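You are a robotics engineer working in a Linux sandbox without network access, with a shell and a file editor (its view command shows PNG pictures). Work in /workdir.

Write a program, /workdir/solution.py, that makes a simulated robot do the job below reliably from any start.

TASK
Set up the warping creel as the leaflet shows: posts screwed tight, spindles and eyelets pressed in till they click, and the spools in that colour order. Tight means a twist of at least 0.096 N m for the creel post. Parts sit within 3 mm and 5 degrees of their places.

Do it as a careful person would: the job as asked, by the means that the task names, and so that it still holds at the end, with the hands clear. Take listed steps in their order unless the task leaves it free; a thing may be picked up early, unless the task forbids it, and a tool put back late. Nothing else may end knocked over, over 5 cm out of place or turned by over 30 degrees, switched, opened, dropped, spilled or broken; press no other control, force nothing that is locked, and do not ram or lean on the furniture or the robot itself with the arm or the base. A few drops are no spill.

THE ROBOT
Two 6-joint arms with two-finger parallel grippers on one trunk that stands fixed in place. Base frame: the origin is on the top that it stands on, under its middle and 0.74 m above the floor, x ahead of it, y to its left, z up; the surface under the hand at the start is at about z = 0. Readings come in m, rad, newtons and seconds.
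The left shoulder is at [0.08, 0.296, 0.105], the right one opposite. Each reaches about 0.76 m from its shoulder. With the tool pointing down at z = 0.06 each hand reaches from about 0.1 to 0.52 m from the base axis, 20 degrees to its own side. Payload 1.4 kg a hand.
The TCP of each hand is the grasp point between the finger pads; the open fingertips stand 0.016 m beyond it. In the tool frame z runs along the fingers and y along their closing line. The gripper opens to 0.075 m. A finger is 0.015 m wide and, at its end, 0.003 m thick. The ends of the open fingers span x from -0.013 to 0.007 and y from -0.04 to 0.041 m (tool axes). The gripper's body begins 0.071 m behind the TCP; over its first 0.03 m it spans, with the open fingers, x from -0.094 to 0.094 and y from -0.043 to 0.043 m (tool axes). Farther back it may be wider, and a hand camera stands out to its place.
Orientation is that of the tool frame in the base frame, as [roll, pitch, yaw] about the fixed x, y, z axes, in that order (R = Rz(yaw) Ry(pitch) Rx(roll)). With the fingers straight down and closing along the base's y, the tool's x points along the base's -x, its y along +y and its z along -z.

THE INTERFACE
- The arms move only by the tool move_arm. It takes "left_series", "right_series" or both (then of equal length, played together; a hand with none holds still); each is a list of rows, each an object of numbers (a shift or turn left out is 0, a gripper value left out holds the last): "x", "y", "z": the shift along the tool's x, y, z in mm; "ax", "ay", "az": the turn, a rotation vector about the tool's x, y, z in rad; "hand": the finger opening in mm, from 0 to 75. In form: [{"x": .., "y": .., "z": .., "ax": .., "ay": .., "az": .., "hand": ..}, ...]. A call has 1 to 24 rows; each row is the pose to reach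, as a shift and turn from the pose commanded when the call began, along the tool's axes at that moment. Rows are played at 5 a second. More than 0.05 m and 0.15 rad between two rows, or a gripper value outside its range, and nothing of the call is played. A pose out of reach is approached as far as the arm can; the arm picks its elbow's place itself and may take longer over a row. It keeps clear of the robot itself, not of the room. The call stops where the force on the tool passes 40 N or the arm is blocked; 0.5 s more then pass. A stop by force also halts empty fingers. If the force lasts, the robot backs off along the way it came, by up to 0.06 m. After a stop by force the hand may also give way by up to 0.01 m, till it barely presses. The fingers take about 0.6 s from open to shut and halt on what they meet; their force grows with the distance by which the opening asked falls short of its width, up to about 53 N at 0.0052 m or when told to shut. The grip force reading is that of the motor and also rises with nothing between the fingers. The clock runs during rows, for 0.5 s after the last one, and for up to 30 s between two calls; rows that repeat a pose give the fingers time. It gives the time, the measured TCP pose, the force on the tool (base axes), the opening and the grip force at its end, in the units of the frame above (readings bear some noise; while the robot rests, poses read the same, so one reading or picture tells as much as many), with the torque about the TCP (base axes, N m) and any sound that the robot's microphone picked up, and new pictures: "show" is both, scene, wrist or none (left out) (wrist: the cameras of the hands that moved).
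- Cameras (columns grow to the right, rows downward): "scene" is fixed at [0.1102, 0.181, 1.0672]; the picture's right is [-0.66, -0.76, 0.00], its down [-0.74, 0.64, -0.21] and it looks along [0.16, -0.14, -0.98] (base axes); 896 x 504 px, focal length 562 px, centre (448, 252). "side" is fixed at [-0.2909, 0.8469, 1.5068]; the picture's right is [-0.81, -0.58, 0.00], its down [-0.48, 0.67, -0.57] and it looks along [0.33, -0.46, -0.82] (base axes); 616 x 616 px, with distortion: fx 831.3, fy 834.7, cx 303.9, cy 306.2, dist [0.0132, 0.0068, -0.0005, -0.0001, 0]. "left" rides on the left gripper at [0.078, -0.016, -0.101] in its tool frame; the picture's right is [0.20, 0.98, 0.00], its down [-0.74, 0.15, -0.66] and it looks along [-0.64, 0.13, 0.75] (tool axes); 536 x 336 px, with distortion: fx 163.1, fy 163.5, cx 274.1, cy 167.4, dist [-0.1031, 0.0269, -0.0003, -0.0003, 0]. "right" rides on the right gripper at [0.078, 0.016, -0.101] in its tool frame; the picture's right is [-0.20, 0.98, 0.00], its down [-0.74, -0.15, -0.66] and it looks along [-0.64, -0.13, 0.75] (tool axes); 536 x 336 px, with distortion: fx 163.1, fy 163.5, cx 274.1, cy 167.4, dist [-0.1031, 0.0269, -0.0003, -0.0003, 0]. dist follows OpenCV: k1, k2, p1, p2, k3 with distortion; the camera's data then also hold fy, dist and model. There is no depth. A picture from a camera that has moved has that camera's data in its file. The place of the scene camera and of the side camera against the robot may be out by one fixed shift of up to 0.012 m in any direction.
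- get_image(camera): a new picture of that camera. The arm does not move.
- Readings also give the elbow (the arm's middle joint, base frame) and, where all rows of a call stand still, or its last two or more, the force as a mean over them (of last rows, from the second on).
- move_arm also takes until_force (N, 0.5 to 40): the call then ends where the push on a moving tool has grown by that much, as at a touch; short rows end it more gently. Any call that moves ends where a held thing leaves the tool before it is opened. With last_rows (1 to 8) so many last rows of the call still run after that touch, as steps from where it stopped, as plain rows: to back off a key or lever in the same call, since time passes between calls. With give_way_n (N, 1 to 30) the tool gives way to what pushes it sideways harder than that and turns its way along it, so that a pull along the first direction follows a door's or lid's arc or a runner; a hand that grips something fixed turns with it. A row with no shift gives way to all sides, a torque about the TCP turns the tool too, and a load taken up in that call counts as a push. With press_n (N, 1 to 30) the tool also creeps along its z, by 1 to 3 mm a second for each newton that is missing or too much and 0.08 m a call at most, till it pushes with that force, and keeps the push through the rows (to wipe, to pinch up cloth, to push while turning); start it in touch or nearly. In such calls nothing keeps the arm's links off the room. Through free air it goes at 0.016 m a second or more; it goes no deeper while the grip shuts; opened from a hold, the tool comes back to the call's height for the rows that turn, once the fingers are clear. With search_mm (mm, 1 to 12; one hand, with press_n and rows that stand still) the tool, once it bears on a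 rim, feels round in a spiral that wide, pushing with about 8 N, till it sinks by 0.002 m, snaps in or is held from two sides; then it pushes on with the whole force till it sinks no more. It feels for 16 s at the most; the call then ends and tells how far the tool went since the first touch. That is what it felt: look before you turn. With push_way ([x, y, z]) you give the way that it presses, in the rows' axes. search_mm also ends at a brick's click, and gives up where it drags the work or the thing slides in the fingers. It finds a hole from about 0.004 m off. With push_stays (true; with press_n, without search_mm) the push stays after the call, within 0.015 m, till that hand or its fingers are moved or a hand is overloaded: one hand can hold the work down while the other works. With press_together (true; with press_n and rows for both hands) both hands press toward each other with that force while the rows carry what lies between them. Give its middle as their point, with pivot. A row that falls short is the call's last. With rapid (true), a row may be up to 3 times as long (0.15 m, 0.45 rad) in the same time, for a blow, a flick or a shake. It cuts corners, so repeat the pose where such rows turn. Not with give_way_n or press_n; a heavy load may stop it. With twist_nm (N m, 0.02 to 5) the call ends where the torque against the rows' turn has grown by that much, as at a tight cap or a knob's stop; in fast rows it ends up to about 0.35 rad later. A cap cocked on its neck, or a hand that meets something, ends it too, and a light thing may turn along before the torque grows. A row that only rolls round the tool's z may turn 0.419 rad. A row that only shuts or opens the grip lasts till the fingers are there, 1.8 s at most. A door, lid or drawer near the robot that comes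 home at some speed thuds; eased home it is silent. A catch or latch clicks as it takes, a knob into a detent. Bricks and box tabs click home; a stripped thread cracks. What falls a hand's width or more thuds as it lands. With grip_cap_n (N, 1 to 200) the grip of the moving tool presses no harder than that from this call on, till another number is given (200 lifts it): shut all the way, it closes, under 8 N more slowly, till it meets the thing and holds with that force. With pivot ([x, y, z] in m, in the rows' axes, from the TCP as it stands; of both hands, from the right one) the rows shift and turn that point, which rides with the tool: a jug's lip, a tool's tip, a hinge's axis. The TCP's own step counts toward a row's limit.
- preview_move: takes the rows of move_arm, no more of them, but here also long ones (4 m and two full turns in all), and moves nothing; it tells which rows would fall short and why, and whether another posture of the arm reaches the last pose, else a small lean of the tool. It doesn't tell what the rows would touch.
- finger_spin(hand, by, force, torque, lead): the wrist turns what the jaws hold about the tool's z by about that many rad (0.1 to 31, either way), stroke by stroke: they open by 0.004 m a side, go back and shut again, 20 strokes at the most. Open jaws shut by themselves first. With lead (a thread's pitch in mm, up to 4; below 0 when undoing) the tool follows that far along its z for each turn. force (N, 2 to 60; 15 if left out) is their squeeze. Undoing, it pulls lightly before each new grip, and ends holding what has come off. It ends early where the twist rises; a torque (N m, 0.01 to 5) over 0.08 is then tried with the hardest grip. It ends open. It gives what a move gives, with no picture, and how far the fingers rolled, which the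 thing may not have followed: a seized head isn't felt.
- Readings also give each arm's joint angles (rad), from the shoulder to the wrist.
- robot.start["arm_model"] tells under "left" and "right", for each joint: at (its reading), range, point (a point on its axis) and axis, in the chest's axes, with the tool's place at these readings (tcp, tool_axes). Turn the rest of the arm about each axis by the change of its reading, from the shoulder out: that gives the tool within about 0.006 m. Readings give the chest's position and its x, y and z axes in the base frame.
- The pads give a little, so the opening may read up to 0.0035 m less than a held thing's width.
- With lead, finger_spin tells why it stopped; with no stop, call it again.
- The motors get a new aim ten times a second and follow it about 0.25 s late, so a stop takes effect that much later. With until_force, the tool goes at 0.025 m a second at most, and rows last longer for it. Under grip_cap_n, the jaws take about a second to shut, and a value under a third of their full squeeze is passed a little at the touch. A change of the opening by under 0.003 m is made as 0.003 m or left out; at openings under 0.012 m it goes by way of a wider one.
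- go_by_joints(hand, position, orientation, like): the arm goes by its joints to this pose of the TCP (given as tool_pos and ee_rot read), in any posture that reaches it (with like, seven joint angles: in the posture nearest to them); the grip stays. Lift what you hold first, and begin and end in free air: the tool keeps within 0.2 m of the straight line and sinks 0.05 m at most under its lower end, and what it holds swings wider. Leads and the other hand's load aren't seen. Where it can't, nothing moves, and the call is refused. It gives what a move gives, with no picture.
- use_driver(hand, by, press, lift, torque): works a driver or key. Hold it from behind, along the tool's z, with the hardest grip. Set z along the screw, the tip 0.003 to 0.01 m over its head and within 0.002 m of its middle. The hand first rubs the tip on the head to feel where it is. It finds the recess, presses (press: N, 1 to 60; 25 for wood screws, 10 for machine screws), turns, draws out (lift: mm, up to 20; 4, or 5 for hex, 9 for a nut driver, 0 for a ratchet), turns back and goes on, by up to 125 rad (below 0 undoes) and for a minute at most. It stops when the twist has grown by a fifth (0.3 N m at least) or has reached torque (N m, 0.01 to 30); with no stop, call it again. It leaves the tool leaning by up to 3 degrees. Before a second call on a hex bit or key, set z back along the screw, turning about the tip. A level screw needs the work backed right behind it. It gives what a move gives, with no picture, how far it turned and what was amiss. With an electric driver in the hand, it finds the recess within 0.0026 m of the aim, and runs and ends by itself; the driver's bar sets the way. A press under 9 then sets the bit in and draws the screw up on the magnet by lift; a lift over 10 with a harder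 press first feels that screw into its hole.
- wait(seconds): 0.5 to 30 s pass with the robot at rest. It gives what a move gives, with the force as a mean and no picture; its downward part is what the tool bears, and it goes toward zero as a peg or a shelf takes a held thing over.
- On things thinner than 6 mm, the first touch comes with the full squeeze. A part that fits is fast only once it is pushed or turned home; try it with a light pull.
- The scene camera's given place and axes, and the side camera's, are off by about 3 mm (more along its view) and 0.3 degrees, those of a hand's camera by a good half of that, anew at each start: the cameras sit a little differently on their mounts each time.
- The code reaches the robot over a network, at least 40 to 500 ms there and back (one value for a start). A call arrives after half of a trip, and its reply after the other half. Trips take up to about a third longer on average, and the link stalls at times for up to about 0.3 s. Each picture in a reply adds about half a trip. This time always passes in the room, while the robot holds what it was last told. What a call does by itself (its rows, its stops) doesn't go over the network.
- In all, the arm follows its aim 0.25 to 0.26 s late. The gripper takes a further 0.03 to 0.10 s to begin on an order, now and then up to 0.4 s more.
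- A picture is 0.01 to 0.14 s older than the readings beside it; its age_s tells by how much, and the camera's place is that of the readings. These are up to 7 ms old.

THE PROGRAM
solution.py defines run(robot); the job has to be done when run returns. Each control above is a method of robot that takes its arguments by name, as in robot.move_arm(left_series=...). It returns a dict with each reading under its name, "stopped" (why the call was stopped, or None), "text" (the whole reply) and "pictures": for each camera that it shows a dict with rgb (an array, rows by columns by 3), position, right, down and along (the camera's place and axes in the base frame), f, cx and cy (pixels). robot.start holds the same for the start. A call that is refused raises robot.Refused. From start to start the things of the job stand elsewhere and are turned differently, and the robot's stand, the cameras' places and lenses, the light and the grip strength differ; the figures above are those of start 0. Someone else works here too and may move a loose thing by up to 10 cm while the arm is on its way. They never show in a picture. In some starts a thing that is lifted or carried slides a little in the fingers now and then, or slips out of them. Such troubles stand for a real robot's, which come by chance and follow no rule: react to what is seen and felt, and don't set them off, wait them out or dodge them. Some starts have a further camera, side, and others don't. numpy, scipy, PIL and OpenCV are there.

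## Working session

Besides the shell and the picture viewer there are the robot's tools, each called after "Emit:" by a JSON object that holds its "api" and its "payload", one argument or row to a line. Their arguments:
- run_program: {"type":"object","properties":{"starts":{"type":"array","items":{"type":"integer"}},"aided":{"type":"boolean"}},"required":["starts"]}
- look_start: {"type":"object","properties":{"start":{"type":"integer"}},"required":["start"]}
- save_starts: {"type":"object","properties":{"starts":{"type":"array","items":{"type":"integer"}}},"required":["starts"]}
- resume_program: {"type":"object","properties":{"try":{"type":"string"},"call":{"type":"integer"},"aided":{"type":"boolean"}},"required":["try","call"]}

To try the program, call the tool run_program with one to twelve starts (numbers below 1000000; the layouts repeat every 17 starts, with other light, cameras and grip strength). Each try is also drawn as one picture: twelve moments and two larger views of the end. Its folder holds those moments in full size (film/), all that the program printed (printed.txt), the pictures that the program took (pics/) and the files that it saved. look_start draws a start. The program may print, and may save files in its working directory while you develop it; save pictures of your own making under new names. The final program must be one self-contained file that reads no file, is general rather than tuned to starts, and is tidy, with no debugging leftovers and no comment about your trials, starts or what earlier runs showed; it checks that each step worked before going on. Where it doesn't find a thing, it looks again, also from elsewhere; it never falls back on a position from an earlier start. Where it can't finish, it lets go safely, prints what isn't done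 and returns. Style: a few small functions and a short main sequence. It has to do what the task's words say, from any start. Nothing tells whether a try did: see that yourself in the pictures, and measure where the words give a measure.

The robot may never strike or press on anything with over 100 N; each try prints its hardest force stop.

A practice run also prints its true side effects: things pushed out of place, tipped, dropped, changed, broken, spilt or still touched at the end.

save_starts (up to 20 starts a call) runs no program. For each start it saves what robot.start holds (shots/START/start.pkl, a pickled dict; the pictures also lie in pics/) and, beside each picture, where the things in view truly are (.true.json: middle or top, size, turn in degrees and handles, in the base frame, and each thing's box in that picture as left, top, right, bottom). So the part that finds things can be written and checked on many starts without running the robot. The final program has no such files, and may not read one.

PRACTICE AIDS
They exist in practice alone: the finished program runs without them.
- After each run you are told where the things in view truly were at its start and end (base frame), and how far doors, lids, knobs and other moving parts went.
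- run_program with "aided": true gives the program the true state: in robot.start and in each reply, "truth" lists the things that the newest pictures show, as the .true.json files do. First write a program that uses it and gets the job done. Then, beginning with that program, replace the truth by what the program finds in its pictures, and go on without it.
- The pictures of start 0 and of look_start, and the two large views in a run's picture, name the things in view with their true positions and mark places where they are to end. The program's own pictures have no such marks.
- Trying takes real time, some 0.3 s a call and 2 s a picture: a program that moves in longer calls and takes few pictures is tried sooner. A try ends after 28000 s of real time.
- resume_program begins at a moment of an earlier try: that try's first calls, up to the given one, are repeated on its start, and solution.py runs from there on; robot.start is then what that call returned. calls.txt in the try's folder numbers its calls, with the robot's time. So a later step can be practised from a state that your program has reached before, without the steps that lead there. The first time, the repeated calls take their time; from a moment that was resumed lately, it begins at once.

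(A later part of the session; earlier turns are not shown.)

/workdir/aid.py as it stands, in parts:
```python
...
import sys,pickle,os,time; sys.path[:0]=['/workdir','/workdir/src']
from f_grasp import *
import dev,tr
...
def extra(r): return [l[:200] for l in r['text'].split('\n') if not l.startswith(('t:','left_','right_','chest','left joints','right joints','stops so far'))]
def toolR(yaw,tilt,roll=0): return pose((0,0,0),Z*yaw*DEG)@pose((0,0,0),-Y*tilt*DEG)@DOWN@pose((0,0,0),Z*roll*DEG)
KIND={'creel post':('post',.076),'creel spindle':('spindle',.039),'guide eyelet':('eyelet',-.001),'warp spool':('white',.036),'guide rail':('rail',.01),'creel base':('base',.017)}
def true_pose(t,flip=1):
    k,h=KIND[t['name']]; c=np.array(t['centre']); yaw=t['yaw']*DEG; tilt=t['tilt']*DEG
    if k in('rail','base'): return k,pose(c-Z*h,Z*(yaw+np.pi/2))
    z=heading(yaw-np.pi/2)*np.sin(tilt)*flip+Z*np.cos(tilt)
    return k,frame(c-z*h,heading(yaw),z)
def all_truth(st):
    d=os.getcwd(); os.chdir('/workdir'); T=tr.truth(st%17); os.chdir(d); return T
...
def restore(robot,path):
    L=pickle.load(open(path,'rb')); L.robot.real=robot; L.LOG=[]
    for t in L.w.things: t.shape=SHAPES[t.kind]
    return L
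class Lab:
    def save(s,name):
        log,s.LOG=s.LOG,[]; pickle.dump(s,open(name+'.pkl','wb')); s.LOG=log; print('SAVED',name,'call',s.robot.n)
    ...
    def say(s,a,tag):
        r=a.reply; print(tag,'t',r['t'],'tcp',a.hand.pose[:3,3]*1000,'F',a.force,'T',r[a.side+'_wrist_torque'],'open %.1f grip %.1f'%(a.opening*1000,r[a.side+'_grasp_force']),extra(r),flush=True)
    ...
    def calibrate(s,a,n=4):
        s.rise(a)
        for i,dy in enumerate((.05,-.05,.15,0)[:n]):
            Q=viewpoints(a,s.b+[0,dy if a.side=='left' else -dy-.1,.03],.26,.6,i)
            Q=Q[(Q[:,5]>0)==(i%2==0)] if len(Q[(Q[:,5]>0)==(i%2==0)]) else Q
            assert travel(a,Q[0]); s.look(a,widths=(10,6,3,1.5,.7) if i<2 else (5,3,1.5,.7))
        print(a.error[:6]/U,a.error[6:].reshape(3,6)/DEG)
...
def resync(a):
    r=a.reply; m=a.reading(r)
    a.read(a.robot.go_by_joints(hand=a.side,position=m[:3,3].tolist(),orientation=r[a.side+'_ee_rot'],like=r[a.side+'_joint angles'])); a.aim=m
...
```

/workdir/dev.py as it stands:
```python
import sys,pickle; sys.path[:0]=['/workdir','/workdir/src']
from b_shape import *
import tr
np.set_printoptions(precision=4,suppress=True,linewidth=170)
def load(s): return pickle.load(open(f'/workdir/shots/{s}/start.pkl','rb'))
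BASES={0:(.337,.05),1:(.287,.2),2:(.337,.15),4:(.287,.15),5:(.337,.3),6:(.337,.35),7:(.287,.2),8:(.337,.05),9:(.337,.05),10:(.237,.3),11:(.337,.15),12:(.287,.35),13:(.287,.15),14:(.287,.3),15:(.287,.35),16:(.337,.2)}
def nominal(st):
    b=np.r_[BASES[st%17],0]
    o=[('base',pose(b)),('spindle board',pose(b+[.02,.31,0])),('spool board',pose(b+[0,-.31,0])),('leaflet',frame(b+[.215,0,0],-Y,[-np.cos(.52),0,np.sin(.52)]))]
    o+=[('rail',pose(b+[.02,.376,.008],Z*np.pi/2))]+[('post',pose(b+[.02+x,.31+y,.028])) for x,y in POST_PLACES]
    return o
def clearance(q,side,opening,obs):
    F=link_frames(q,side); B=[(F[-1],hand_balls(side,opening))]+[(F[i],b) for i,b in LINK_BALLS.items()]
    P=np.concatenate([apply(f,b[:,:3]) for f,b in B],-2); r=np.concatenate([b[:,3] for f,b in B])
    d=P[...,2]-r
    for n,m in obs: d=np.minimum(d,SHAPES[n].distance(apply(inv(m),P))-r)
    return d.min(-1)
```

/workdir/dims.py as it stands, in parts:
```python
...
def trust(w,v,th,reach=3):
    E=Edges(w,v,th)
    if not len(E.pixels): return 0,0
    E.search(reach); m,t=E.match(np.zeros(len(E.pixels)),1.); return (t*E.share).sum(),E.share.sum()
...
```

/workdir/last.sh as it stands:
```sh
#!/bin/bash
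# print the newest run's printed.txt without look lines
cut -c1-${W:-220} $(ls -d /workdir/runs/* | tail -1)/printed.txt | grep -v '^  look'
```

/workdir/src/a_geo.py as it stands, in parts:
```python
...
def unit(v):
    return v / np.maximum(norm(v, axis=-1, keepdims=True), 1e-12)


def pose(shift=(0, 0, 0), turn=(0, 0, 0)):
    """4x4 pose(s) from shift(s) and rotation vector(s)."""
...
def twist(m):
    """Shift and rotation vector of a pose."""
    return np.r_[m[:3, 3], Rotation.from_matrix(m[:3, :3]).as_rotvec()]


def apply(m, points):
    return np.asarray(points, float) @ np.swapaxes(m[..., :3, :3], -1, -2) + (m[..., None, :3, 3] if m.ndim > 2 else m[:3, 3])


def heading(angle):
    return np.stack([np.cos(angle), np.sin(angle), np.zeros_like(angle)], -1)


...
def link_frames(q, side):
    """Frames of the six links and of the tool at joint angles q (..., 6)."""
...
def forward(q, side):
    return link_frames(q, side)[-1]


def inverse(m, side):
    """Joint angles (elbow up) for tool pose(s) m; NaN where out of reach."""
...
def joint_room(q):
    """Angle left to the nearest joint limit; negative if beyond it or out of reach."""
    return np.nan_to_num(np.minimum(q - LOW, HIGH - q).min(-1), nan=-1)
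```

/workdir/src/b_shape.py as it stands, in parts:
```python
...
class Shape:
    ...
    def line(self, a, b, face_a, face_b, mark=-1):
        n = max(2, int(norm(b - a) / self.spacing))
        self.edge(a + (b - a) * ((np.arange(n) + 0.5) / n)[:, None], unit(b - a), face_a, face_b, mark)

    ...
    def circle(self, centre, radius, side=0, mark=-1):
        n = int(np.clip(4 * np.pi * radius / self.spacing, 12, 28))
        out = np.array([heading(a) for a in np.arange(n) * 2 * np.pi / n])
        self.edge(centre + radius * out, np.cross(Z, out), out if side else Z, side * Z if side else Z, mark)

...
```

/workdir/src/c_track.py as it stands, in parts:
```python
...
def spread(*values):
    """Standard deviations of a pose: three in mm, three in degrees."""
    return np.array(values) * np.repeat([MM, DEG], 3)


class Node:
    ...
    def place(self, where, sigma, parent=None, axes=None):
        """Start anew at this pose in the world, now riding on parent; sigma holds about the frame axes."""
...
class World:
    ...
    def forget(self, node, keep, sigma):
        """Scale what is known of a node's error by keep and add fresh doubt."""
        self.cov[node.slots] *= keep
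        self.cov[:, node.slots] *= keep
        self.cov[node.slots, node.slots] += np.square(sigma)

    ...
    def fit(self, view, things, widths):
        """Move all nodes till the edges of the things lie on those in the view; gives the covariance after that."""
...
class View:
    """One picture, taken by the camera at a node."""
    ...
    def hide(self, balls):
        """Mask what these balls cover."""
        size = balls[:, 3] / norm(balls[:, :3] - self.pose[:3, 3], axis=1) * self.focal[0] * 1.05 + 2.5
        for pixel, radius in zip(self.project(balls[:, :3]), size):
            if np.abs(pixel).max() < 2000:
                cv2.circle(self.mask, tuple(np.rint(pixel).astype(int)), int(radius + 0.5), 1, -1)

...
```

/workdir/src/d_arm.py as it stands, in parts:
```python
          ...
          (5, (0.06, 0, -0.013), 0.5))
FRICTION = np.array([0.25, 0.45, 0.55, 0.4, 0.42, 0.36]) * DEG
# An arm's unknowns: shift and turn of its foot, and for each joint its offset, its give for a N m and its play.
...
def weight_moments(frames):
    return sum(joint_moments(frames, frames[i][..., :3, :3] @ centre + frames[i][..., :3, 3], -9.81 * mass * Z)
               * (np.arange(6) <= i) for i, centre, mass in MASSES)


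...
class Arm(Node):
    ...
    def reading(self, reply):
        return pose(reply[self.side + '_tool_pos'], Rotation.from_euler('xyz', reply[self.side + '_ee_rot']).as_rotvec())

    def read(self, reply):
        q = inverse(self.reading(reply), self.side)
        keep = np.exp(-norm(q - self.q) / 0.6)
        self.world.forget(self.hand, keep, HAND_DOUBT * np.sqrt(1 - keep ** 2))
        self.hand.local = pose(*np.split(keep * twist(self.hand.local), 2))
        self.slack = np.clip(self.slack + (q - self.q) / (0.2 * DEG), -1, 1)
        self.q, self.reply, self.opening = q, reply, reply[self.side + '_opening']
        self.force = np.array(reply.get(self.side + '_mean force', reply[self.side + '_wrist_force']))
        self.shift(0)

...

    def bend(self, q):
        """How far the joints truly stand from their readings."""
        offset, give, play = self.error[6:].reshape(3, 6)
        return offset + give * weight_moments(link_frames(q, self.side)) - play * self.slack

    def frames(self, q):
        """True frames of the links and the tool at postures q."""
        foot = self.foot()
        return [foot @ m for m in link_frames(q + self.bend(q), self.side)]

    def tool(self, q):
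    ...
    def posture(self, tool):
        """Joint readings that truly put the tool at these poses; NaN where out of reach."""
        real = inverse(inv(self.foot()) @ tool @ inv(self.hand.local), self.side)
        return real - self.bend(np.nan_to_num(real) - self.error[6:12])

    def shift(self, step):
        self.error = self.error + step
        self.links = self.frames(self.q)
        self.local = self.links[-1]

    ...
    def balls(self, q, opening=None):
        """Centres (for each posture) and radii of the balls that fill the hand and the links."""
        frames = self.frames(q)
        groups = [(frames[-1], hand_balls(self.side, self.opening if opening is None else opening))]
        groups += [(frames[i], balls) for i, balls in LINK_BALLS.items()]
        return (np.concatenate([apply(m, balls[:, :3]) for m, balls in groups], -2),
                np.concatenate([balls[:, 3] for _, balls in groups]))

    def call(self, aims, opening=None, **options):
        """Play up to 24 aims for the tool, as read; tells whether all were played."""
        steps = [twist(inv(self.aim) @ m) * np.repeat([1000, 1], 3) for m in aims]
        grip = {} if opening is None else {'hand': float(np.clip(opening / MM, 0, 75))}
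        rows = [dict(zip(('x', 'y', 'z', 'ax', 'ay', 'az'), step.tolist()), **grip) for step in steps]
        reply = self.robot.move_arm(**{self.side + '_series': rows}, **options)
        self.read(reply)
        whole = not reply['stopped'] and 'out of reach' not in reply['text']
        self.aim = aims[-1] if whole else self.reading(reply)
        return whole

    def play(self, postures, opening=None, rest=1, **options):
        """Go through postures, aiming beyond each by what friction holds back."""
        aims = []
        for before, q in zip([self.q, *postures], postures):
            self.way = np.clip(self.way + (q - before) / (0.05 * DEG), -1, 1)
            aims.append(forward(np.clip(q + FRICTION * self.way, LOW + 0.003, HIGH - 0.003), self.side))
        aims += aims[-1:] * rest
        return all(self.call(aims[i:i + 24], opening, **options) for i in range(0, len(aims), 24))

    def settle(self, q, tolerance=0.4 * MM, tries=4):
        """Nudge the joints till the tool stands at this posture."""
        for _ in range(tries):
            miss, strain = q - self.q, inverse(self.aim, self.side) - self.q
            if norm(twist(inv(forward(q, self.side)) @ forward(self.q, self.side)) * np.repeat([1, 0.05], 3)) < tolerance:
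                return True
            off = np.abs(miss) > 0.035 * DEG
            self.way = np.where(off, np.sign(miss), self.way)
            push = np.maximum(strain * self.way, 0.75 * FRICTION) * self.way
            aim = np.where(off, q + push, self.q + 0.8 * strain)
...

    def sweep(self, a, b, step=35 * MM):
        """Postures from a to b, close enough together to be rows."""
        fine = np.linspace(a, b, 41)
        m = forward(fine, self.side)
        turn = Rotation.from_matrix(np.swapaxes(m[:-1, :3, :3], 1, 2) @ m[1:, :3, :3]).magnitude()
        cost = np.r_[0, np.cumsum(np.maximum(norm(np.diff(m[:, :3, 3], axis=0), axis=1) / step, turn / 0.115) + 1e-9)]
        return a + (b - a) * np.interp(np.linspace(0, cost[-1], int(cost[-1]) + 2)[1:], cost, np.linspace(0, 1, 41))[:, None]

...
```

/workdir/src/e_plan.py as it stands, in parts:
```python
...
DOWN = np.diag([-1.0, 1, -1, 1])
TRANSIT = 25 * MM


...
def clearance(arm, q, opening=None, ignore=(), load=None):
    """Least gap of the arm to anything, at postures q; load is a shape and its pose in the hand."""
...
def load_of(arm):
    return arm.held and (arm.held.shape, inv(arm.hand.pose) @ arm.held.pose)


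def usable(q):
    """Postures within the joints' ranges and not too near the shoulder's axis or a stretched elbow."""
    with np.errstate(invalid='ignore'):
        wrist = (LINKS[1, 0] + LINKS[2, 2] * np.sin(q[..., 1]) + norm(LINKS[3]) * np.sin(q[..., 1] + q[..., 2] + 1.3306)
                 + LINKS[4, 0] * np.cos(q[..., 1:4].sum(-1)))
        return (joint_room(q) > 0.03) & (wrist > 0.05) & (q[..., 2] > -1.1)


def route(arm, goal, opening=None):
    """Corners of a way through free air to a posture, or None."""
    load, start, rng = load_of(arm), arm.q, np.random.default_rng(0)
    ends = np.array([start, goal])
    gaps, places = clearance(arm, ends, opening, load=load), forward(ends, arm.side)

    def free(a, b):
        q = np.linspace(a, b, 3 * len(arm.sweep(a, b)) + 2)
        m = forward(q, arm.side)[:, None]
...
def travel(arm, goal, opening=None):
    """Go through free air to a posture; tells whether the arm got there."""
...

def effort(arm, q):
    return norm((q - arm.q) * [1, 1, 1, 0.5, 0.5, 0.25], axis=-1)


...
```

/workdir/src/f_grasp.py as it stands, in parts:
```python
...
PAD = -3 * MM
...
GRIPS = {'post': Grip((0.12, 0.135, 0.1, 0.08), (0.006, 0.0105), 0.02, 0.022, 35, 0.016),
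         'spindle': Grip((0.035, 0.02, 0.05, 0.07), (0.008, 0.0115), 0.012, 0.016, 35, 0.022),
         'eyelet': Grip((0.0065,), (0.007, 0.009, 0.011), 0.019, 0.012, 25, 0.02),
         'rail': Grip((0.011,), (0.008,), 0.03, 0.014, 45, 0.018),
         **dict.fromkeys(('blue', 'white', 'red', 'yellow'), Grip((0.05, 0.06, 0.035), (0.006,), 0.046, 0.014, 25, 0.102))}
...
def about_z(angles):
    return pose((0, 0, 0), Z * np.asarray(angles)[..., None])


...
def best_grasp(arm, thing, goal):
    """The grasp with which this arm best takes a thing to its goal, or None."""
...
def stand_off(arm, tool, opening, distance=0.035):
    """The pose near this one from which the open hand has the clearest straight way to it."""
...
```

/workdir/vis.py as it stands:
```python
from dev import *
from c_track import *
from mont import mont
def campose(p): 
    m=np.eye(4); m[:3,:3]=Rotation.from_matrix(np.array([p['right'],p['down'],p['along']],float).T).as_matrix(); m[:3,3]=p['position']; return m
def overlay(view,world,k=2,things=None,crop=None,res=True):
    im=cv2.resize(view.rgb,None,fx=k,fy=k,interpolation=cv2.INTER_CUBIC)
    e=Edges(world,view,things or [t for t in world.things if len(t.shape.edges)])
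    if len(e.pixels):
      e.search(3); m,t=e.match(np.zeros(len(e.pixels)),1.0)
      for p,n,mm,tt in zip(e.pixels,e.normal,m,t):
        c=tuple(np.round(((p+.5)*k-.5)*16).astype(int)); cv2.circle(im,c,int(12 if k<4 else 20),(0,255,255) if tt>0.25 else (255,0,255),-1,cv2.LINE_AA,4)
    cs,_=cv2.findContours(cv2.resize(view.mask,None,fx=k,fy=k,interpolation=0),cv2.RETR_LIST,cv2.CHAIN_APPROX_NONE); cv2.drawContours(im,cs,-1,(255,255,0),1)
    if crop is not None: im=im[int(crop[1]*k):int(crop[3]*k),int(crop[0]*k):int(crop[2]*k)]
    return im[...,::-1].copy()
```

```bash
cd /workdir; W=300 ./last.sh | head -28
```

```text
at t 28.9 tcp [348.47 391.64 154.68] F [3.8 0.8 0.8] T [0.0, 0.06, 0.0] open 42.1 grip 0.0 []
shut t 31.6 tcp [348.68 391.63 155.86] F [3.78 0.83 2.13] T [0.07, 0.05, -0.01] open 18.7 grip 31.7 []
  in hand [ 0.26 -0.36 -2.42 -0.81  0.45  0.13]
SAVED hover call 21
OFF (0, 0) rel [ 0.07  0.34 13.38  0.26 -0.27] (array([-1.,  0., 14.]), 1)
   -> 44.1 rel [ 0.53 -0.    3.25  0.03 -0.12] (array([-0., -1.,  4.]), 0) F [ 3.54 -0.66  2.94] []
OFF (1, 0) rel [ 0.52  0.46 11.62  0.03  0.09] (array([-0.,  0., 13.]), 1)
   -> 54.0 rel [0.5  0.13 2.99 0.03 0.09] (array([-0.,  0.,  5.]), 1) F [ 2.15 -0.05  2.61] []
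OFF (0, 1) rel [ 0.69  1.28 11.83  0.03 -0.11] (array([-0.,  0., 13.]), 0)
   -> 63.8 rel [-0.07  0.48  1.93 -0.14  0.11] (array([-0.,  0.,  3.]), 0) F [3.51 0.07 2.74] []
OFF (-1, 0) rel [-1.19 -0.61 11.5   0.01 -0.05] (array([-2., -1., 14.]), 1)
   -> 73.7 rel [-1.04 -0.53  5.24 -0.07 -0.32] (array([-2., -1.,  7.]), 1) F [ 3.18 -0.4   4.84] []
OFF (0, -1) rel [-1.33 -1.18 11.1  -0.05  0.16] (array([-3., -2., 13.]), 0)
   -> 83.5 rel [-0.55  0.03  3.07  0.1  -0.11] (array([-2., -1.,  5.]), 1) F [ 1.03 -0.72  1.2 ] []
OFF (2, 0) rel [ 1.4   0.98 11.45  0.26  0.09] (array([-0.,  0., 13.]), 1)
   -> 93.2 rel [0.45 0.36 3.54 0.11 0.25] (array([-1., -1.,  6.]), 1) F [ 2.77 -0.5   2.62] []
OFF (0, 2) rel [-0.32  3.17 12.28  0.19 -0.12] (array([-2.,  2., 14.]), 1)
   -> 103.2 rel [-1.5   2.67  6.86 -0.   -0.37] (array([-3.,  2.,  9.]), 1) F [ 3.14 -1.11  7.59] []
OFF (-2, 0) rel [-2.75 -0.98 11.22 -0.22  0.15] (array([-4., -2., 13.]), 0)
   -> 112.9 rel [-2.79  0.4   6.76  0.06 -0.32] (array([-4.,  0.,  9.]), 1) F [2.94 0.51 7.16] []
OFF (0, -2) rel [-0.53 -2.38 12.05  0.01 -0.05] (array([-2., -4., 14.]), 0)
   -> 123.0 rel [-1.07 -1.96  6.63 -0.   -0.37] (array([-3., -3.,  9.]), 1) F [ 3.13 -0.87  6.3 ] []
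OFF (0, 0) rel [ 0.77  1.16 11.61  0.12 -0.28] (array([-1.,  0., 14.]), 1)
   -> 148.5 rel [ 8.52  3.56 -2.37  0.57 -4.1 ] (array([-1.,  0.,  3.]), 0) F [ 0.17  1.02 11.55] ['the left tool went since the first touch: [-0.0004, 0.0, -0.0029]']
OFF (2, 0) rel [ 1.24 -0.61 11.84 -0.04  0.07] (array([-2., -2., 16.]), 1)
   -> 174.2 rel [ 9.43 -1.2   3.59 -0.28 -5.57] (array([-3., -2.,  9.]), 1) F [ 0.12 -0.08 11.72] ['the left tool went since the first touch: [-0.0044, -0.0009, -0.0009]']
OFF (0, 2) rel [ 0.58  2.36 11.96  0.06 -0.21] (array([-4.,  0., 17.]), 2)
   -> 200.0 rel [ 9.16  0.29  2.6   1.54 -5.27] (array([-5., -2.,  9.]), 4) F [-0.24 -0.33 11.76] ['the left tool went since the first touch: [-0.0009, -0.0042, -0.001]']
```

```bash
cd /workdir
cat > solution.py <<'E'
import sys; sys.path[:0]=['/workdir']
from aid import *
def run(robot):
    L=restore(robot,'/workdir/runs/007_start13/cal.pkl'); a=L.arms['left']; D=[]
    q0=a.posture(pose([.33,.2,.13])@toolR(0,30)); travel(a,q0); resync(a); q0=inverse(a.aim,'left')
    def go(d,n=1):
        a.call([forward(q0+d*DEG,'left')]*n); D.append((d*np.ones(6),(a.q-q0)/DEG,n))
    sg=np.array([1,1,-1,1,1,1])
    for d in np.r_[np.arange(.15,2,.15),np.arange(1.8,-.8,-.15)]: go(sg*d)
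    for d in(1,2,3,2,1,0,-1,0): go(sg*d); go(sg*d); go(sg*d,6)
    rng=np.random.default_rng(0); d=np.zeros(6)
    for k in range(60): d=0.9*d+rng.normal(size=6)*.6; go(d,2)
    pickle.dump(D,open('fr.pkl','wb'))
E
cat > t2.py <<'E'
import pickle,numpy as np,glob,cv2
D=pickle.load(open(sorted(glob.glob('runs/*/fr.pkl'))[-1],'rb')); A=np.array([d[0] for d in D]); Q=np.array([d[1] for d in D])
im=np.full((6*190,1400,3),255,np.uint8)
for j in range(6):
    for S,c in((A,(0,0,255)),(Q,(0,0,0)),(A-Q,(255,0,0))):
        P=np.c_[np.arange(len(S))*12+10,190*j+110-S[:,j]*(32 if c!=(255,0,0) else 64)].astype(np.int32)
        cv2.polylines(im,[P],False,c,1,cv2.LINE_AA); [cv2.circle(im,tuple(p),2,c,-1) for p in P]
    cv2.line(im,(0,190*j+110),(1400,190*j+110),(200,200,200))
cv2.imwrite('v/a.png',im)
E
```

```text
(no output)
```

Emit:
{"api": "resume_program", "payload": {
  "try": "007_start13",
  "call": 11,
  "aided": true
}}

```text
start 13: the program ran to its end; ended at 142 s after 117 calls; force stops 0; side effects: none; picture: runs/009_start13/film.png
truly, at the start (base frame, m): warp spool middle [0.362, -0.205, 0.044], turned -90.0 degrees; warp spool middle [0.279, -0.129, 0.044], turned 2.0 degrees; warp spool middle [0.359, -0.079, 0.044], turned 109.0 degrees; warp spool middle [0.267, -0.205, 0.044], turned -90.0 degrees; guide rail middle [0.307, 0.526, 0.018], turned 0.0 degrees; creel spindle middle [0.415, 0.451, 0.019], turned -50.0 degrees; creel spindle middle [0.373, 0.324, 0.011], turned -108.0 degrees; creel spindle middle [0.268, 0.33, 0.011], turned -104.0 degrees; creel spindle middle [0.262, 0.46, 0.067], turned -90.0 degrees; creel post middle [0.352, 0.39, 0.104], turned -90.0 degrees; creel post middle [0.352, 0.46, 0.104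], turned -90.0 degrees; guide eyelet middle [0.184, -0.038, 0.009], turned -132.0 degrees; guide eyelet middle [0.247, -0.241, 0.017], turned 49.0 degrees; guide eyelet middle [0.208, -0.015, 0.009], turned -16.0 degrees; guide eyelet middle [0.339, -0.253, 0.017], turned 88.0 degrees; spindle board middle [0.307, 0.46, 0.014], turned -90.0 degrees
truly, at the end (base frame, m): warp spool middle [0.362, -0.205, 0.044], turned -90.0 degrees; warp spool middle [0.279, -0.129, 0.044], turned 2.0 degrees; warp spool middle [0.359, -0.079, 0.044], turned 109.0 degrees; warp spool middle [0.267, -0.205, 0.044], turned -90.0 degrees; guide rail middle [0.307, 0.526, 0.018], turned 0.0 degrees; creel spindle middle [0.415, 0.451, 0.019], turned -50.0 degrees; creel spindle middle [0.373, 0.324, 0.011], turned -108.0 degrees; creel spindle middle [0.268, 0.33, 0.011], turned -104.0 degrees; creel spindle middle [0.262, 0.46, 0.067], turned -90.0 degrees; creel post middle [0.352, 0.39, 0.104], turned -90.0 degrees; creel post middle [0.352, 0.46, 0.104], turned -90.0 degrees; guide eyelet middle [0.184, -0.038, 0.009], turned -132.0 degrees; guide eyelet middle [0.247, -0.241, 0.017], turned 49.0 degrees; guide eyelet middle [0.208, -0.015, 0.009], turned -16.0 degrees; guide eyelet middle [0.339, -0.253, 0.017], turned 88.0 degrees; creel base middle [0.287, 0.15, 0.017], turned -90.0 degrees
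```

```bash
cd /workdir; python3 t2.py
```

```text
(no output)
```

View /workdir/v/a.png

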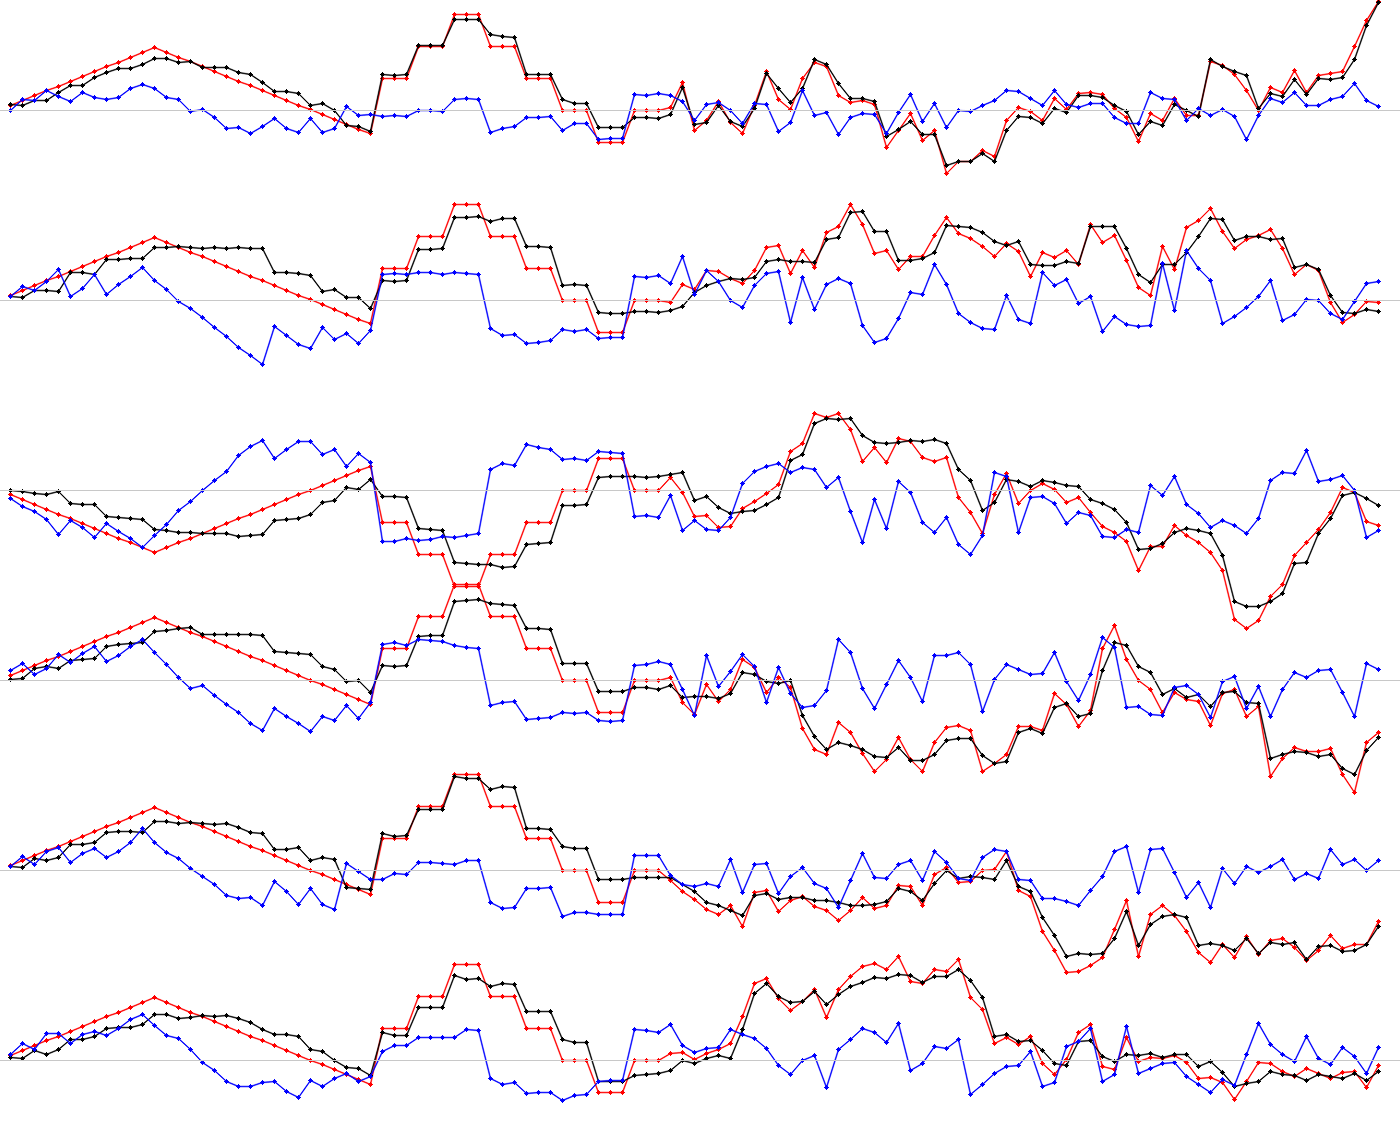

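```bash
cd /workdir
python3 - <<'E'
s=open('src/d_arm.py').read()
s=s.replace("FRICTION = np.array([0.25, 0.45, 0.55, 0.4, 0.42, 0.36]) * DEG","FRICTION = np.array([0.22, 0.47, 0.6, 0.45, 0.4, 0.38]) * DEG\nSTIFFNESS = np.array([80, 80, 80, 10, 10, 10])")
s=s.replace("""        self.force = np.array(""","""        self.strain = np.nan_to_num(inverse(self.aim, self.side) - q)
        self.force = np.array(""")
s=s.replace('''    def bend(self, q):
        """How far the joints truly stand from their readings."""
        offset, give, play = self.error[6:].reshape(3, 6)
        return offset + give * weight_moments(link_frames(q, self.side)) - play * self.slack

    def frames(self, q):
        """True frames of the links and the tool at postures q."""
        foot = self.foot()
        return [foot @ m for m in link_frames(q + self.bend(q), self.side)]
''','''    def bend(self, q, load=0):
        """How far the joints truly stand from their readings."""
        offset, give, play = self.error[6:].reshape(3, 6)
        return offset + give * (weight_moments(link_frames(q, self.side)) + load) - play * self.slack

    def frames(self, q, load=0):
        """True frames of the links and the tool at postures q."""
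        foot = self.foot()
        return [foot @ m for m in link_frames(q + self.bend(q, load), self.side)]
''')
s=s.replace("self.links = self.frames(self.q)","self.links = self.frames(self.q, STIFFNESS * (np.clip(self.strain, -1.5 * FRICTION, 1.5 * FRICTION) - self.strain))")
s=s.replace('''        self.read(reply)
        whole = not reply['stopped'] and 'out of reach' not in reply['text']
        self.aim = aims[-1] if whole else self.reading(reply)
        return whole
''','''        whole = not reply['stopped'] and 'out of reach' not in reply['text']
        self.aim = aims[-1] if whole else self.reading(reply)
        self.read(reply)
        return whole
''')
a=s.index("    def play(self"); b=s.index("    def sweep(")
s=s[:a]+'''    def play(self, postures, opening=None, rest=1, **options):
        """Go through postures, aiming beyond each by what friction holds back."""
        aims = []
        for before, q in zip([self.q, *postures], postures):
            self.way = np.clip(self.way + (q - before) / (0.12 * DEG), -1, 1)
            aims.append(forward(np.clip(q + FRICTION * self.way, LOW + 0.003, HIGH - 0.003), self.side))
        aims += aims[-1:] * rest
        return all(self.call(aims[i:i + 24], opening, **options) for i in range(0, len(aims), 24))

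    def move(self, tool, step=12 * MM, **options):
        """Take the tool straight to a true pose; tells whether it could."""
        postures = self.line(tool, step)
        return bool((joint_room(postures) > 0).all()) and self.play(postures, **options)

    def grip(self, opening, force=200):
        return self.call([self.aim] * (6 if opening == 0 else 3), opening, grip_cap_n=force)

'''+s[b:]
open('src/d_arm.py','w').write(s)
E
cat > src/g_skill.py <<'E'
from f_grasp import *

# ---------------------------------------------------------------- skills


class Snag(Exception):
    """A step didn't work out."""


def need(condition, complaint):
    if not condition:
        raise Snag(complaint)


def log(*words):
    print(*words, flush=True)


class Seat:
    """The place of a part on another: how high the part is as it enters, and as it rests there before it is made fast."""

    def __init__(self, kind, on, place, entry, rest=0.0):
        self.kind, self.on, self.local, self.entry, self.rest, self.part = kind, on, pose(place), entry, rest, None

    def at(self, height=0.0, aside=(0, 0)):
        return self.on.pose @ self.local @ pose((*aside, height))


def arms_of(world):
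    return [node for node in world.nodes if isinstance(node, Arm)]


def look(arm, widths=(3, 1.5, 0.7)):
    """Take a picture with the hand's camera and bring the model into line with it."""
    world = arm.world
    view = View(arm.robot.get_image(camera=arm.side)['pictures'][arm.side], arm.camera)
    for each in arms_of(world):
        view.hide(np.c_[each.balls(each.q)])
    things = [thing for thing in world.things if thing.shape.colour != COLOUR['unknown']]
    world.cov = world.fit(view, things, widths)
    return view


def take(thing, grasp):
    """Pick a thing up and lift it clear."""
    arm, grip = grasp.arm, GRIPS[thing.kind]
    opening = grip.width + grip.spare
    need(travel(arm, arm.posture(stand_off(arm, thing.pose @ grasp.pick, opening)), opening), 'no way to the ' + thing.kind)
    look(arm)
    need(arm.move(thing.pose @ grasp.pick, 8 * MM), 'stopped short of the ' + thing.kind)
    arm.grip(0, grip.force)
    need(abs(arm.opening - grip.width + 1.3 * MM) < 2.5 * MM, 'the fingers missed the ' + thing.kind)
    hand, held = arm.hand.pose, inv(arm.hand.pose) @ thing.pose
    thing.place(hand @ pose(-Y * apply(held, Z * grasp.pick[2, 3])[1]) @ held, spread(1, 0.5, 1, 0.7, 2, 0.7), arm.hand, hand)
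    arm.held = thing
    need(arm.move(pose(Z * min(grip.rise, 0.025)) @ arm.hand.pose, 5 * MM), 'the %s did not come up' % thing.kind)
    look(arm)


def let_go(arm, parent=None):
    """Open the fingers and draw the hand back."""
    thing, grip = arm.held, GRIPS[arm.held.kind]
    arm.grip(grip.width + 0.7 * grip.spare)
    arm.held = None
    thing.place(thing.pose, spread(1, 1, 1, 1.5, 1.5, 0), parent)
    look(arm)
    arm.move(stand_off(arm, arm.hand.pose, arm.opening))


def insert(grasp, seat):
    """Lower the held part into its seat, trying again a little aside while it lands on the rim."""
    arm, thing = grasp.arm, grasp.arm.held

    def tool(height, aside=(0, 0)):
        return seat.at(height, aside) @ grasp.put @ inv(grasp.pick) @ inv(thing.local)

    def tip():
        return apply(inv(seat.at()) @ thing.pose, -Z * seat.entry * (seat.kind in ('post', 'spindle', 'eyelet'))) * [1, 1, 0] \
            + Z * (inv(seat.at()) @ thing.pose)[2, 3]

    need(travel(arm, arm.posture(tool(seat.entry + 0.012))), 'no way to the seat of the ' + thing.kind)
    drift = np.zeros(2)
    for attempt in range(14):
        look(arm)
        aside = heading(2.4 * attempt)[:2] * np.clip(0.35 * (attempt - 1), 0, 2.5) * MM
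        arm.move(tool(seat.entry + 0.004, aside - drift), 4 * MM)
        look(arm)
        before = tip()
        need(arm.move(tool(seat.entry - 0.0045, aside - drift), 3 * MM), 'stopped at the seat of the ' + thing.kind)
        log('   peck', attempt, aside / MM, 'hover', before / MM, 'then', tip() / MM, arm.force)
        if tip()[2] < seat.entry - 0.0028:
            arm.move(tool(seat.rest - 0.001), 4 * MM)
            log('   down', tip() / MM, arm.force)
            if tip()[2] < seat.rest + 0.003:
                return
        else:
            drift += 0.5 * (tip()[:2] - aside)
        arm.move(tool(seat.entry + 0.012, aside - drift), 6 * MM)
        arm.world.forget(thing, 1, spread(0.4, 0.4, 0.4, 0.7, 0.7, 0))
    raise Snag('the %s did not go in' % thing.kind)
E
sed -i 's/^from f_grasp import \*/from g_skill import */' aid.py
cat >> aid.py <<'E'
import g_skill
_look=g_skill.look
class Cap: n=0; LOG=[]
def look(arm,widths=(3,1.5,.7)):
    before=arm.hand.pose; v=_look(arm,widths); Cap.n+=1; w=arm.world
    print('  look',Cap.n,'call',arm.robot.n,twist(inv(before)@arm.hand.pose)/U)
    cv2.imwrite('o%03d.png'%Cap.n,overlay(v,w,2,[t for t in w.things if t.shape.colour!=COLOUR['unknown']]))
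    return v
g_skill.look=look
def flips(L,views):
    from dims import trust
    T=[t for t in all_truth(L.st) if t['name'] in KIND and t['name']!='creel base']
    for t,n in zip(T,L.w.things[7:]):
        if n.kind in('spindle','eyelet') and t['tilt']>10:
            sc=[]
            for f in(1,-1): n.local=true_pose(t,f)[1]; sc.append(sum(trust(L.w,v,[n])[0] for v in views))
            n.local=true_pose(t,1 if sc[0]>sc[1] else -1)[1]
        if n.kind=='white':
            sc={}
            for c in('blue','white','red','yellow'): n.shape=SHAPES[c]; sc[c]=sum(trust(L.w,v,[n])[0] for v in views)
            n.kind=max(sc,key=sc.get); n.shape=SHAPES[n.kind]
E
sed -i 's/assert travel(a,Q\[0\]); s.look(a,widths=(10,6,3,1.5,.7) if i<2 else (5,3,1.5,.7))/assert travel(a,Q[0]); s.views=getattr(s,"views",[])+[s.look(a,widths=(10,6,3,1.5,.7) if i<2 else (5,3,1.5,.7))]/' aid.py
cat > solution.py <<'E'
import sys; sys.path[:0]=['/workdir']
from aid import *
def run(robot):
    L=Lab(robot,13); a=L.arms['left']; L.calibrate(a); flips(L,L.views); L.views=[]; L.save('cal')
    post=min(L.T['post'],key=lambda t:t.pose[1,3]); seat=Seat('post',L.base,[0,.142,.034],.01,.003)
    g=best_grasp(a,post,seat.at(.003)); take(post,g); insert(g,seat); let_go(a,L.base); L.seat=seat; L.save('in')
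    screw(L,a,post,seat)
def screw(L,a,post,seat):
    ang=np.arange(-180,180,6.5)*DEG+a.q[0]
    for k,force in enumerate((10,10,10,10,10,10,20,35,60)):
        Q=a.posture(seat.at(.16)@about_z(ang)@DOWN@pose((-PAD,0,0))); Q=Q[usable(Q)][::-1]
        if k==0: print(len(Q),Q[0],Q[-1]); assert travel(a,Q[0],.04); look(a)
        else: a.play(Q[::-1],.034)
        a.grip(0,force); L.say(a,'grip')
        for part in np.array_split(Q[1:],3):
            a.play(part,rest=2); r=a.reply
            print('   lag',a.strain/DEG,'F',a.force,'T',r['left_wrist_torque'],r['left_grasp_force'],extra(r),[(t['centre'][2],t['yaw'],t['tilt']) for t in r['truth'] if t['name']=='creel post' and t['centre'][2]>.105])
        a.grip(.034); look(a); L.save('s%d'%k)
E
```

```text
(no output)
```

Emit:
{"api": "run_program", "payload": {
  "starts": [13],
  "aided": true
}}

```text
start 13: the program crashed; ended at 44 s after 26 calls; force stops 0; side effects: none; picture: runs/010_start13/film.png
truly, at the start (base frame, m): warp spool middle [0.362, -0.205, 0.044], turned -90.0 degrees; warp spool middle [0.279, -0.129, 0.044], turned 2.0 degrees; warp spool middle [0.359, -0.079, 0.044], turned 109.0 degrees; warp spool middle [0.267, -0.205, 0.044], turned -90.0 degrees; guide rail middle [0.307, 0.526, 0.018], turned 0.0 degrees; creel spindle middle [0.415, 0.451, 0.019], turned -50.0 degrees; creel spindle middle [0.373, 0.324, 0.011], turned -108.0 degrees; creel spindle middle [0.268, 0.33, 0.011], turned -104.0 degrees; creel spindle middle [0.262, 0.46, 0.067], turned -90.0 degrees; creel post middle [0.352, 0.39, 0.104], turned -90.0 degrees; creel post middle [0.352, 0.46, 0.104], turned -90.0 degrees; guide eyelet middle [0.184, -0.038, 0.009], turned -132.0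 degrees; guide eyelet middle [0.247, -0.241, 0.017], turned 49.0 degrees; guide eyelet middle [0.208, -0.015, 0.009], turned -16.0 degrees; guide eyelet middle [0.339, -0.253, 0.017], turned 88.0 degrees; spindle board middle [0.307, 0.46, 0.014], turned -90.0 degrees
truly, at the end (base frame, m): warp spool middle [0.362, -0.205, 0.044], turned -90.0 degrees; warp spool middle [0.279, -0.129, 0.044], turned 2.0 degrees; warp spool middle [0.359, -0.079, 0.044], turned 109.0 degrees; warp spool middle [0.267, -0.205, 0.044], turned -90.0 degrees; guide rail middle [0.307, 0.526, 0.018], turned 0.0 degrees; creel spindle middle [0.415, 0.451, 0.019], turned -50.0 degrees; creel spindle middle [0.373, 0.324, 0.011], turned -108.0 degrees; creel spindle middle [0.268, 0.33, 0.011], turned -104.0 degrees; creel spindle middle [0.262, 0.46, 0.067], turned -90.0 degrees; creel post middle [0.287, 0.292, 0.113], turned -170.0 degrees; creel post middle [0.352, 0.46, 0.104], turned -90.0 degrees; guide eyelet middle [0.184, -0.038, 0.009], turned -132.0 degrees; guide eyelet middle [0.247, -0.241, 0.017], turned 49.0 degrees; guide eyelet middle [0.208, -0.015, 0.009], turned -16.0 degrees; guide eyelet middle [0.339, -0.253, 0.017], turned 88.0 degrees; towel middle [0.411, -0.412, 0.02], its own corners [[0.465, -0.498, 0.001], [0.46, -0.4, 0.001], [0.372, -0.345, 0.001], [0.344, -0.416, 0.001]], 17% lying open
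  look 1  [ 1.7  -3.05 -0.62  1.2   1.27  0.47] trust 0.59
  look 2  [-1.75  1.95 -0.73 -0.08 -0.06  0.11] trust 0.54
  look 3  [-1.87  0.34  1.2   0.38 -0.06 -0.14] trust 0.57
  look 4  [-1.59  0.01  0.02  0.03 -0.04  0.09] trust 0.52
[20.67  0.28 -4.13 -0.15 -0.26 -0.11] [[-0.19 -0.06  0.46  4.26  0.02  0.14]
 [ 0.    0.02  0.07  0.99  1.43  1.01]
 [ 0.17  0.04 -0.02  0.04  0.07  0.05]]
SAVED cal call 11
  look 1 call 13 [-0.32  0.78  0.16  0.19  0.64 -0.07]
  look 2 call 17 [ 0.05  0.09  0.83  0.05  0.05 -0.08]
  look 3 call 19 [-0.35 -0.62 -0.27 -0.01 -0.03 -0.12]
  look 4 call 21 [-0.14  0.03  0.21 -0.06  0.06  0.13]
   peck 0 [0. 0.] hover [-0.69 -0.59 12.65] then [ 0.64 -0.21  4.04] [2.9 0.2 1.7]
   down [ 0.1  -0.08  2.33] [4.2 1.1 4. ]
  look 5 call 25 [-0.33 -0.08  0.01 -0.01 -0.05 -0.03]
SAVED in call 26
Traceback (most recent call last):
  File "solution.py", line 7, in run
    screw(L,a,post,seat)
    ~~~~~^^^^^^^^^^^^^^^
  File "solution.py", line 12, in screw
    if k==0: print(len(Q),Q[0],Q[-1]); assert travel(a,Q[0],.04); look(a)
                          ~^^^
IndexError: index 0 is out of bounds for axis 0 with size 0
```

```bash
cd /workdir; W=200 ./last.sh | head -32
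```

```text
[20.67  0.28 -4.13 -0.15 -0.26 -0.11] [[-0.19 -0.06  0.46  4.26  0.02  0.14]
 [ 0.    0.02  0.07  0.99  1.43  1.01]
 [ 0.17  0.04 -0.02  0.04  0.07  0.05]]
SAVED cal call 11
   peck 0 [0. 0.] hover [-0.69 -0.59 12.65] then [ 0.64 -0.21  4.04] [2.9 0.2 1.7]
   down [ 0.1  -0.08  2.33] [4.2 1.1 4. ]
SAVED in call 26
Traceback (most recent call last):
  File "solution.py", line 7, in run
    screw(L,a,post,seat)
    ~~~~~^^^^^^^^^^^^^^^
  File "solution.py", line 12, in screw
    if k==0: print(len(Q),Q[0],Q[-1]); assert travel(a,Q[0],.04); look(a)
                          ~^^^
IndexError: index 0 is out of bounds for axis 0 with size 0
```

```bash
cd /workdir; python3 - <<'E'
s=open('solution.py').read()
a=s.index("    L=Lab("); b=s.index("    screw(L,a,post,seat)")
s=s[:a]+"    L=restore(robot,'/workdir/runs/010_start13/in.pkl'); a=L.arms['left']; seat=L.seat; post=min(L.T['post'],key=lambda t:t.pose[1,3])\n"+s[b:]
s=s.replace("seat.at(.16)","seat.at(.125)")
open('solution.py','w').write(s)
E
```

```text
(no output)
```

Emit:
{"api": "resume_program", "payload": {
  "try": "010_start13",
  "call": 26,
  "aided": true
}}

```text
start 13: the program crashed; ended at 44 s after 0 calls; force stops 0; side effects: none; picture: runs/011_start13/film.png
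truly, at the start (base frame, m): warp spool middle [0.362, -0.205, 0.044], turned -90.0 degrees; warp spool middle [0.279, -0.129, 0.044], turned 2.0 degrees; warp spool middle [0.359, -0.079, 0.044], turned 109.0 degrees; warp spool middle [0.267, -0.205, 0.044], turned -90.0 degrees; guide rail middle [0.307, 0.526, 0.018], turned 0.0 degrees; creel spindle middle [0.415, 0.451, 0.019], turned -50.0 degrees; creel spindle middle [0.373, 0.324, 0.011], turned -108.0 degrees; creel spindle middle [0.268, 0.33, 0.011], turned -104.0 degrees; creel spindle middle [0.262, 0.46, 0.067], turned -90.0 degrees; creel post middle [0.352, 0.39, 0.104], turned -90.0 degrees; creel post middle [0.352, 0.46, 0.104], turned -90.0 degrees; guide eyelet middle [0.184, -0.038, 0.009], turned -132.0 degrees; guide eyelet middle [0.247, -0.241, 0.017], turned 49.0 degrees; guide eyelet middle [0.208, -0.015, 0.009], turned -16.0 degrees; guide eyelet middle [0.339, -0.253, 0.017], turned 88.0 degrees; spindle board middle [0.307, 0.46, 0.014], turned -90.0 degrees
truly, at the end (base frame, m): warp spool middle [0.362, -0.205, 0.044], turned -90.0 degrees; warp spool middle [0.279, -0.129, 0.044], turned 2.0 degrees; warp spool middle [0.359, -0.079, 0.044], turned 109.0 degrees; warp spool middle [0.267, -0.205, 0.044], turned -90.0 degrees; guide rail middle [0.307, 0.526, 0.018], turned 0.0 degrees; creel spindle middle [0.415, 0.451, 0.019], turned -50.0 degrees; creel spindle middle [0.373, 0.324, 0.011], turned -108.0 degrees; creel spindle middle [0.268, 0.33, 0.011], turned -104.0 degrees; creel spindle middle [0.262, 0.46, 0.067], turned -90.0 degrees; creel post middle [0.287, 0.292, 0.113], turned -170.0 degrees; creel post middle [0.352, 0.46, 0.104], turned -90.0 degrees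; guide eyelet middle [0.184, -0.038, 0.009], turned -132.0 degrees; guide eyelet middle [0.247, -0.241, 0.017], turned 49.0 degrees; guide eyelet middle [0.208, -0.015, 0.009], turned -16.0 degrees; guide eyelet middle [0.339, -0.253, 0.017], turned 88.0 degrees; towel middle [0.411, -0.412, 0.02], its own corners [[0.465, -0.498, 0.001], [0.46, -0.4, 0.001], [0.372, -0.345, 0.001], [0.344, -0.416, 0.001]], 17% lying open
39 [ 0.13 -0.31  0.35  1.44 -0.01 -2.02] [-0.23 -0.3   0.34  1.44 -0.01  1.94]
Traceback (most recent call last):
  File "solution.py", line 5, in run
    screw(L,a,post,seat)
    ~~~~~^^^^^^^^^^^^^^^
  File "solution.py", line 10, in screw
    if k==0: print(len(Q),Q[0],Q[-1]); assert travel(a,Q[0],.04); look(a)
                                              ~~~~~~^^^^^^^^^^^^
AssertionError
```

```bash
cd /workdir; W=200 ./last.sh | head -30
```

```text
39 [ 0.13 -0.31  0.35  1.44 -0.01 -2.02] [-0.23 -0.3   0.34  1.44 -0.01  1.94]
Traceback (most recent call last):
  File "solution.py", line 5, in run
    screw(L,a,post,seat)
    ~~~~~^^^^^^^^^^^^^^^
  File "solution.py", line 10, in screw
    if k==0: print(len(Q),Q[0],Q[-1]); assert travel(a,Q[0],.04); look(a)
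                                              ~~~~~~^^^^^^^^^^^^
AssertionError
```

```bash
cd /workdir; python3 - <<'E'
s=open('src/e_plan.py').read()
a=s.index("def route("); b=s.index("def effort(")
s=s[:a]+'''def detours(arm, start, goal):
    """Postures that a way from start to goal might pass through."""
    rng, tools = np.random.default_rng(0), []
    for m in (arm.tool(start), arm.tool(goal)):
        inward = unit((SHOULDER[arm.side] - m[:3, 3]) * [1, 1, 0])
        tools += [pose(Z * up + back * inward) @ m for up in (0.04, 0.08, 0.14, 0.2) for back in (0, 0.05)]
        tools += [m @ pose(step) for step in (-0.05 * X, 0.09 * X, -0.05 * Z, -0.09 * Z)]
    return np.vstack([np.clip(arm.posture(np.array(tools)), LOW + 0.05, HIGH - 0.05),
                      [q - up * np.array([0, 1, 0.3, 0, 0, 0]) for q in (start, goal, (start + goal) / 2) for up in (0.15, 0.3, 0.5)],
                      start + rng.uniform(-0.2, 1.2, (60, 6)) * (goal - start) + rng.normal([0, -0.3, -0.2, 0, 0, 0], 0.25, (60, 6))])


def route(arm, goal, opening, margin, slope):
    """Corners of a way through free air to a posture, or None; the gap kept grows by slope from both ends."""
    load, ends = load_of(arm), np.array([arm.q, goal])
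    gaps, places = clearance(arm, ends, opening, load=load), forward(ends, arm.side)

    def free(a, b):
        q = np.linspace(a, b, 3 * len(arm.sweep(a, b)) + 4)
        m = forward(q, arm.side)[:, None]
        away = norm((m - places)[..., :3, 3], axis=-1) + 0.03 * norm((m - places)[..., :3, :3], axis=(-1, -2))
        wanted = np.minimum((gaps - 4 * MM + slope * away).min(1), margin)
        return (usable(q) | (away.min(1) < 0.05)).all() and all(
            (clearance(arm, q[k::3], opening, load=load) >= wanted[k::3]).all() for k in (1, 2, 0))

    if free(*ends):
        return [goal]
    vias = detours(arm, *ends)
    vias = vias[usable(vias)]
    points = np.vstack([ends, vias[clearance(arm, vias, opening, load=load) > 0.6 * margin]])
    length = norm((points[:, None] - points) * WEIGHTS, axis=-1) ** 1.3 + 0.1
    checked = np.eye(len(points), dtype=bool)
    for _ in range(150):
        way, before = [1], dijkstra(length, indices=0, return_predecessors=True)[1]
        while way[0] > 0:
            way.insert(0, before[way[0]])
        if way[0] < 0:
            break
        for a, b in zip(way, way[1:]):
            if not (checked[a, b] or free(points[a], points[b])):
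                length[a, b] = length[b, a] = 0
                break
            checked[a, b] = checked[b, a] = True
        else:
            return list(points[way[1:]])
    return None


def travel(arm, goal, opening=None):
    """Go through free air to a posture; tells whether the arm got there."""
    if joint_room(goal) <= 0:
        return False
    for margin, slope, step in ((TRANSIT, 0.2, 35 * MM), (0.5 * TRANSIT, 0.06, 18 * MM)):
        corners = route(arm, goal, max(arm.opening, opening or 0), margin, slope)
        if corners:
            rows = [q for a, b in zip([arm.q] + corners, corners) for q in (*arm.sweep(a, b, step), b)]
            return arm.play(rows, opening, rest=0)
    return False


'''+s[b:]
s=s.replace("TRANSIT = 25 * MM","TRANSIT = 25 * MM\nWEIGHTS = np.array([1, 1, 1, 0.5, 0.5, 0.25])").replace("(q - arm.q) * [1, 1, 1, 0.5, 0.5, 0.25]","(q - arm.q) * WEIGHTS")
open('src/e_plan.py','w').write(s)
E
python3 - <<'E'
import sys; sys.path[:0]=['/workdir']
from aid import *
L=restore(None,'/workdir/runs/010_start13/in.pkl'); a=L.arms['left']; seat=L.seat
ang=np.arange(-180,180,6.5)*DEG+a.q[0]
Q=a.posture(seat.at(.125)@about_z(ang)@DOWN@pose((-PAD,0,0))); Q=Q[usable(Q)][::-1]
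print(a.q,clearance(a,np.array([a.q,Q[0]]),.04))
for m,s in((.025,.2),(.0125,.06)):
    t0=time.time(); print(route(a,Q[0],.04,m,s),time.time()-t0)
E
```

```text
[-0.05 -0.12  0.05  1.47 -0.03 -0.05] [0.01 0.01]
None 2.1078624725341797
[array([ 0.04, -0.52,  0.11,  1.46, -0.02, -1.04]), array([ 0.19, -0.44,  0.26,  1.49, -0.01, -1.96]), array([ 0.13, -0.31,  0.35,  1.44, -0.01, -2.02])] 0.3687875270843506
```

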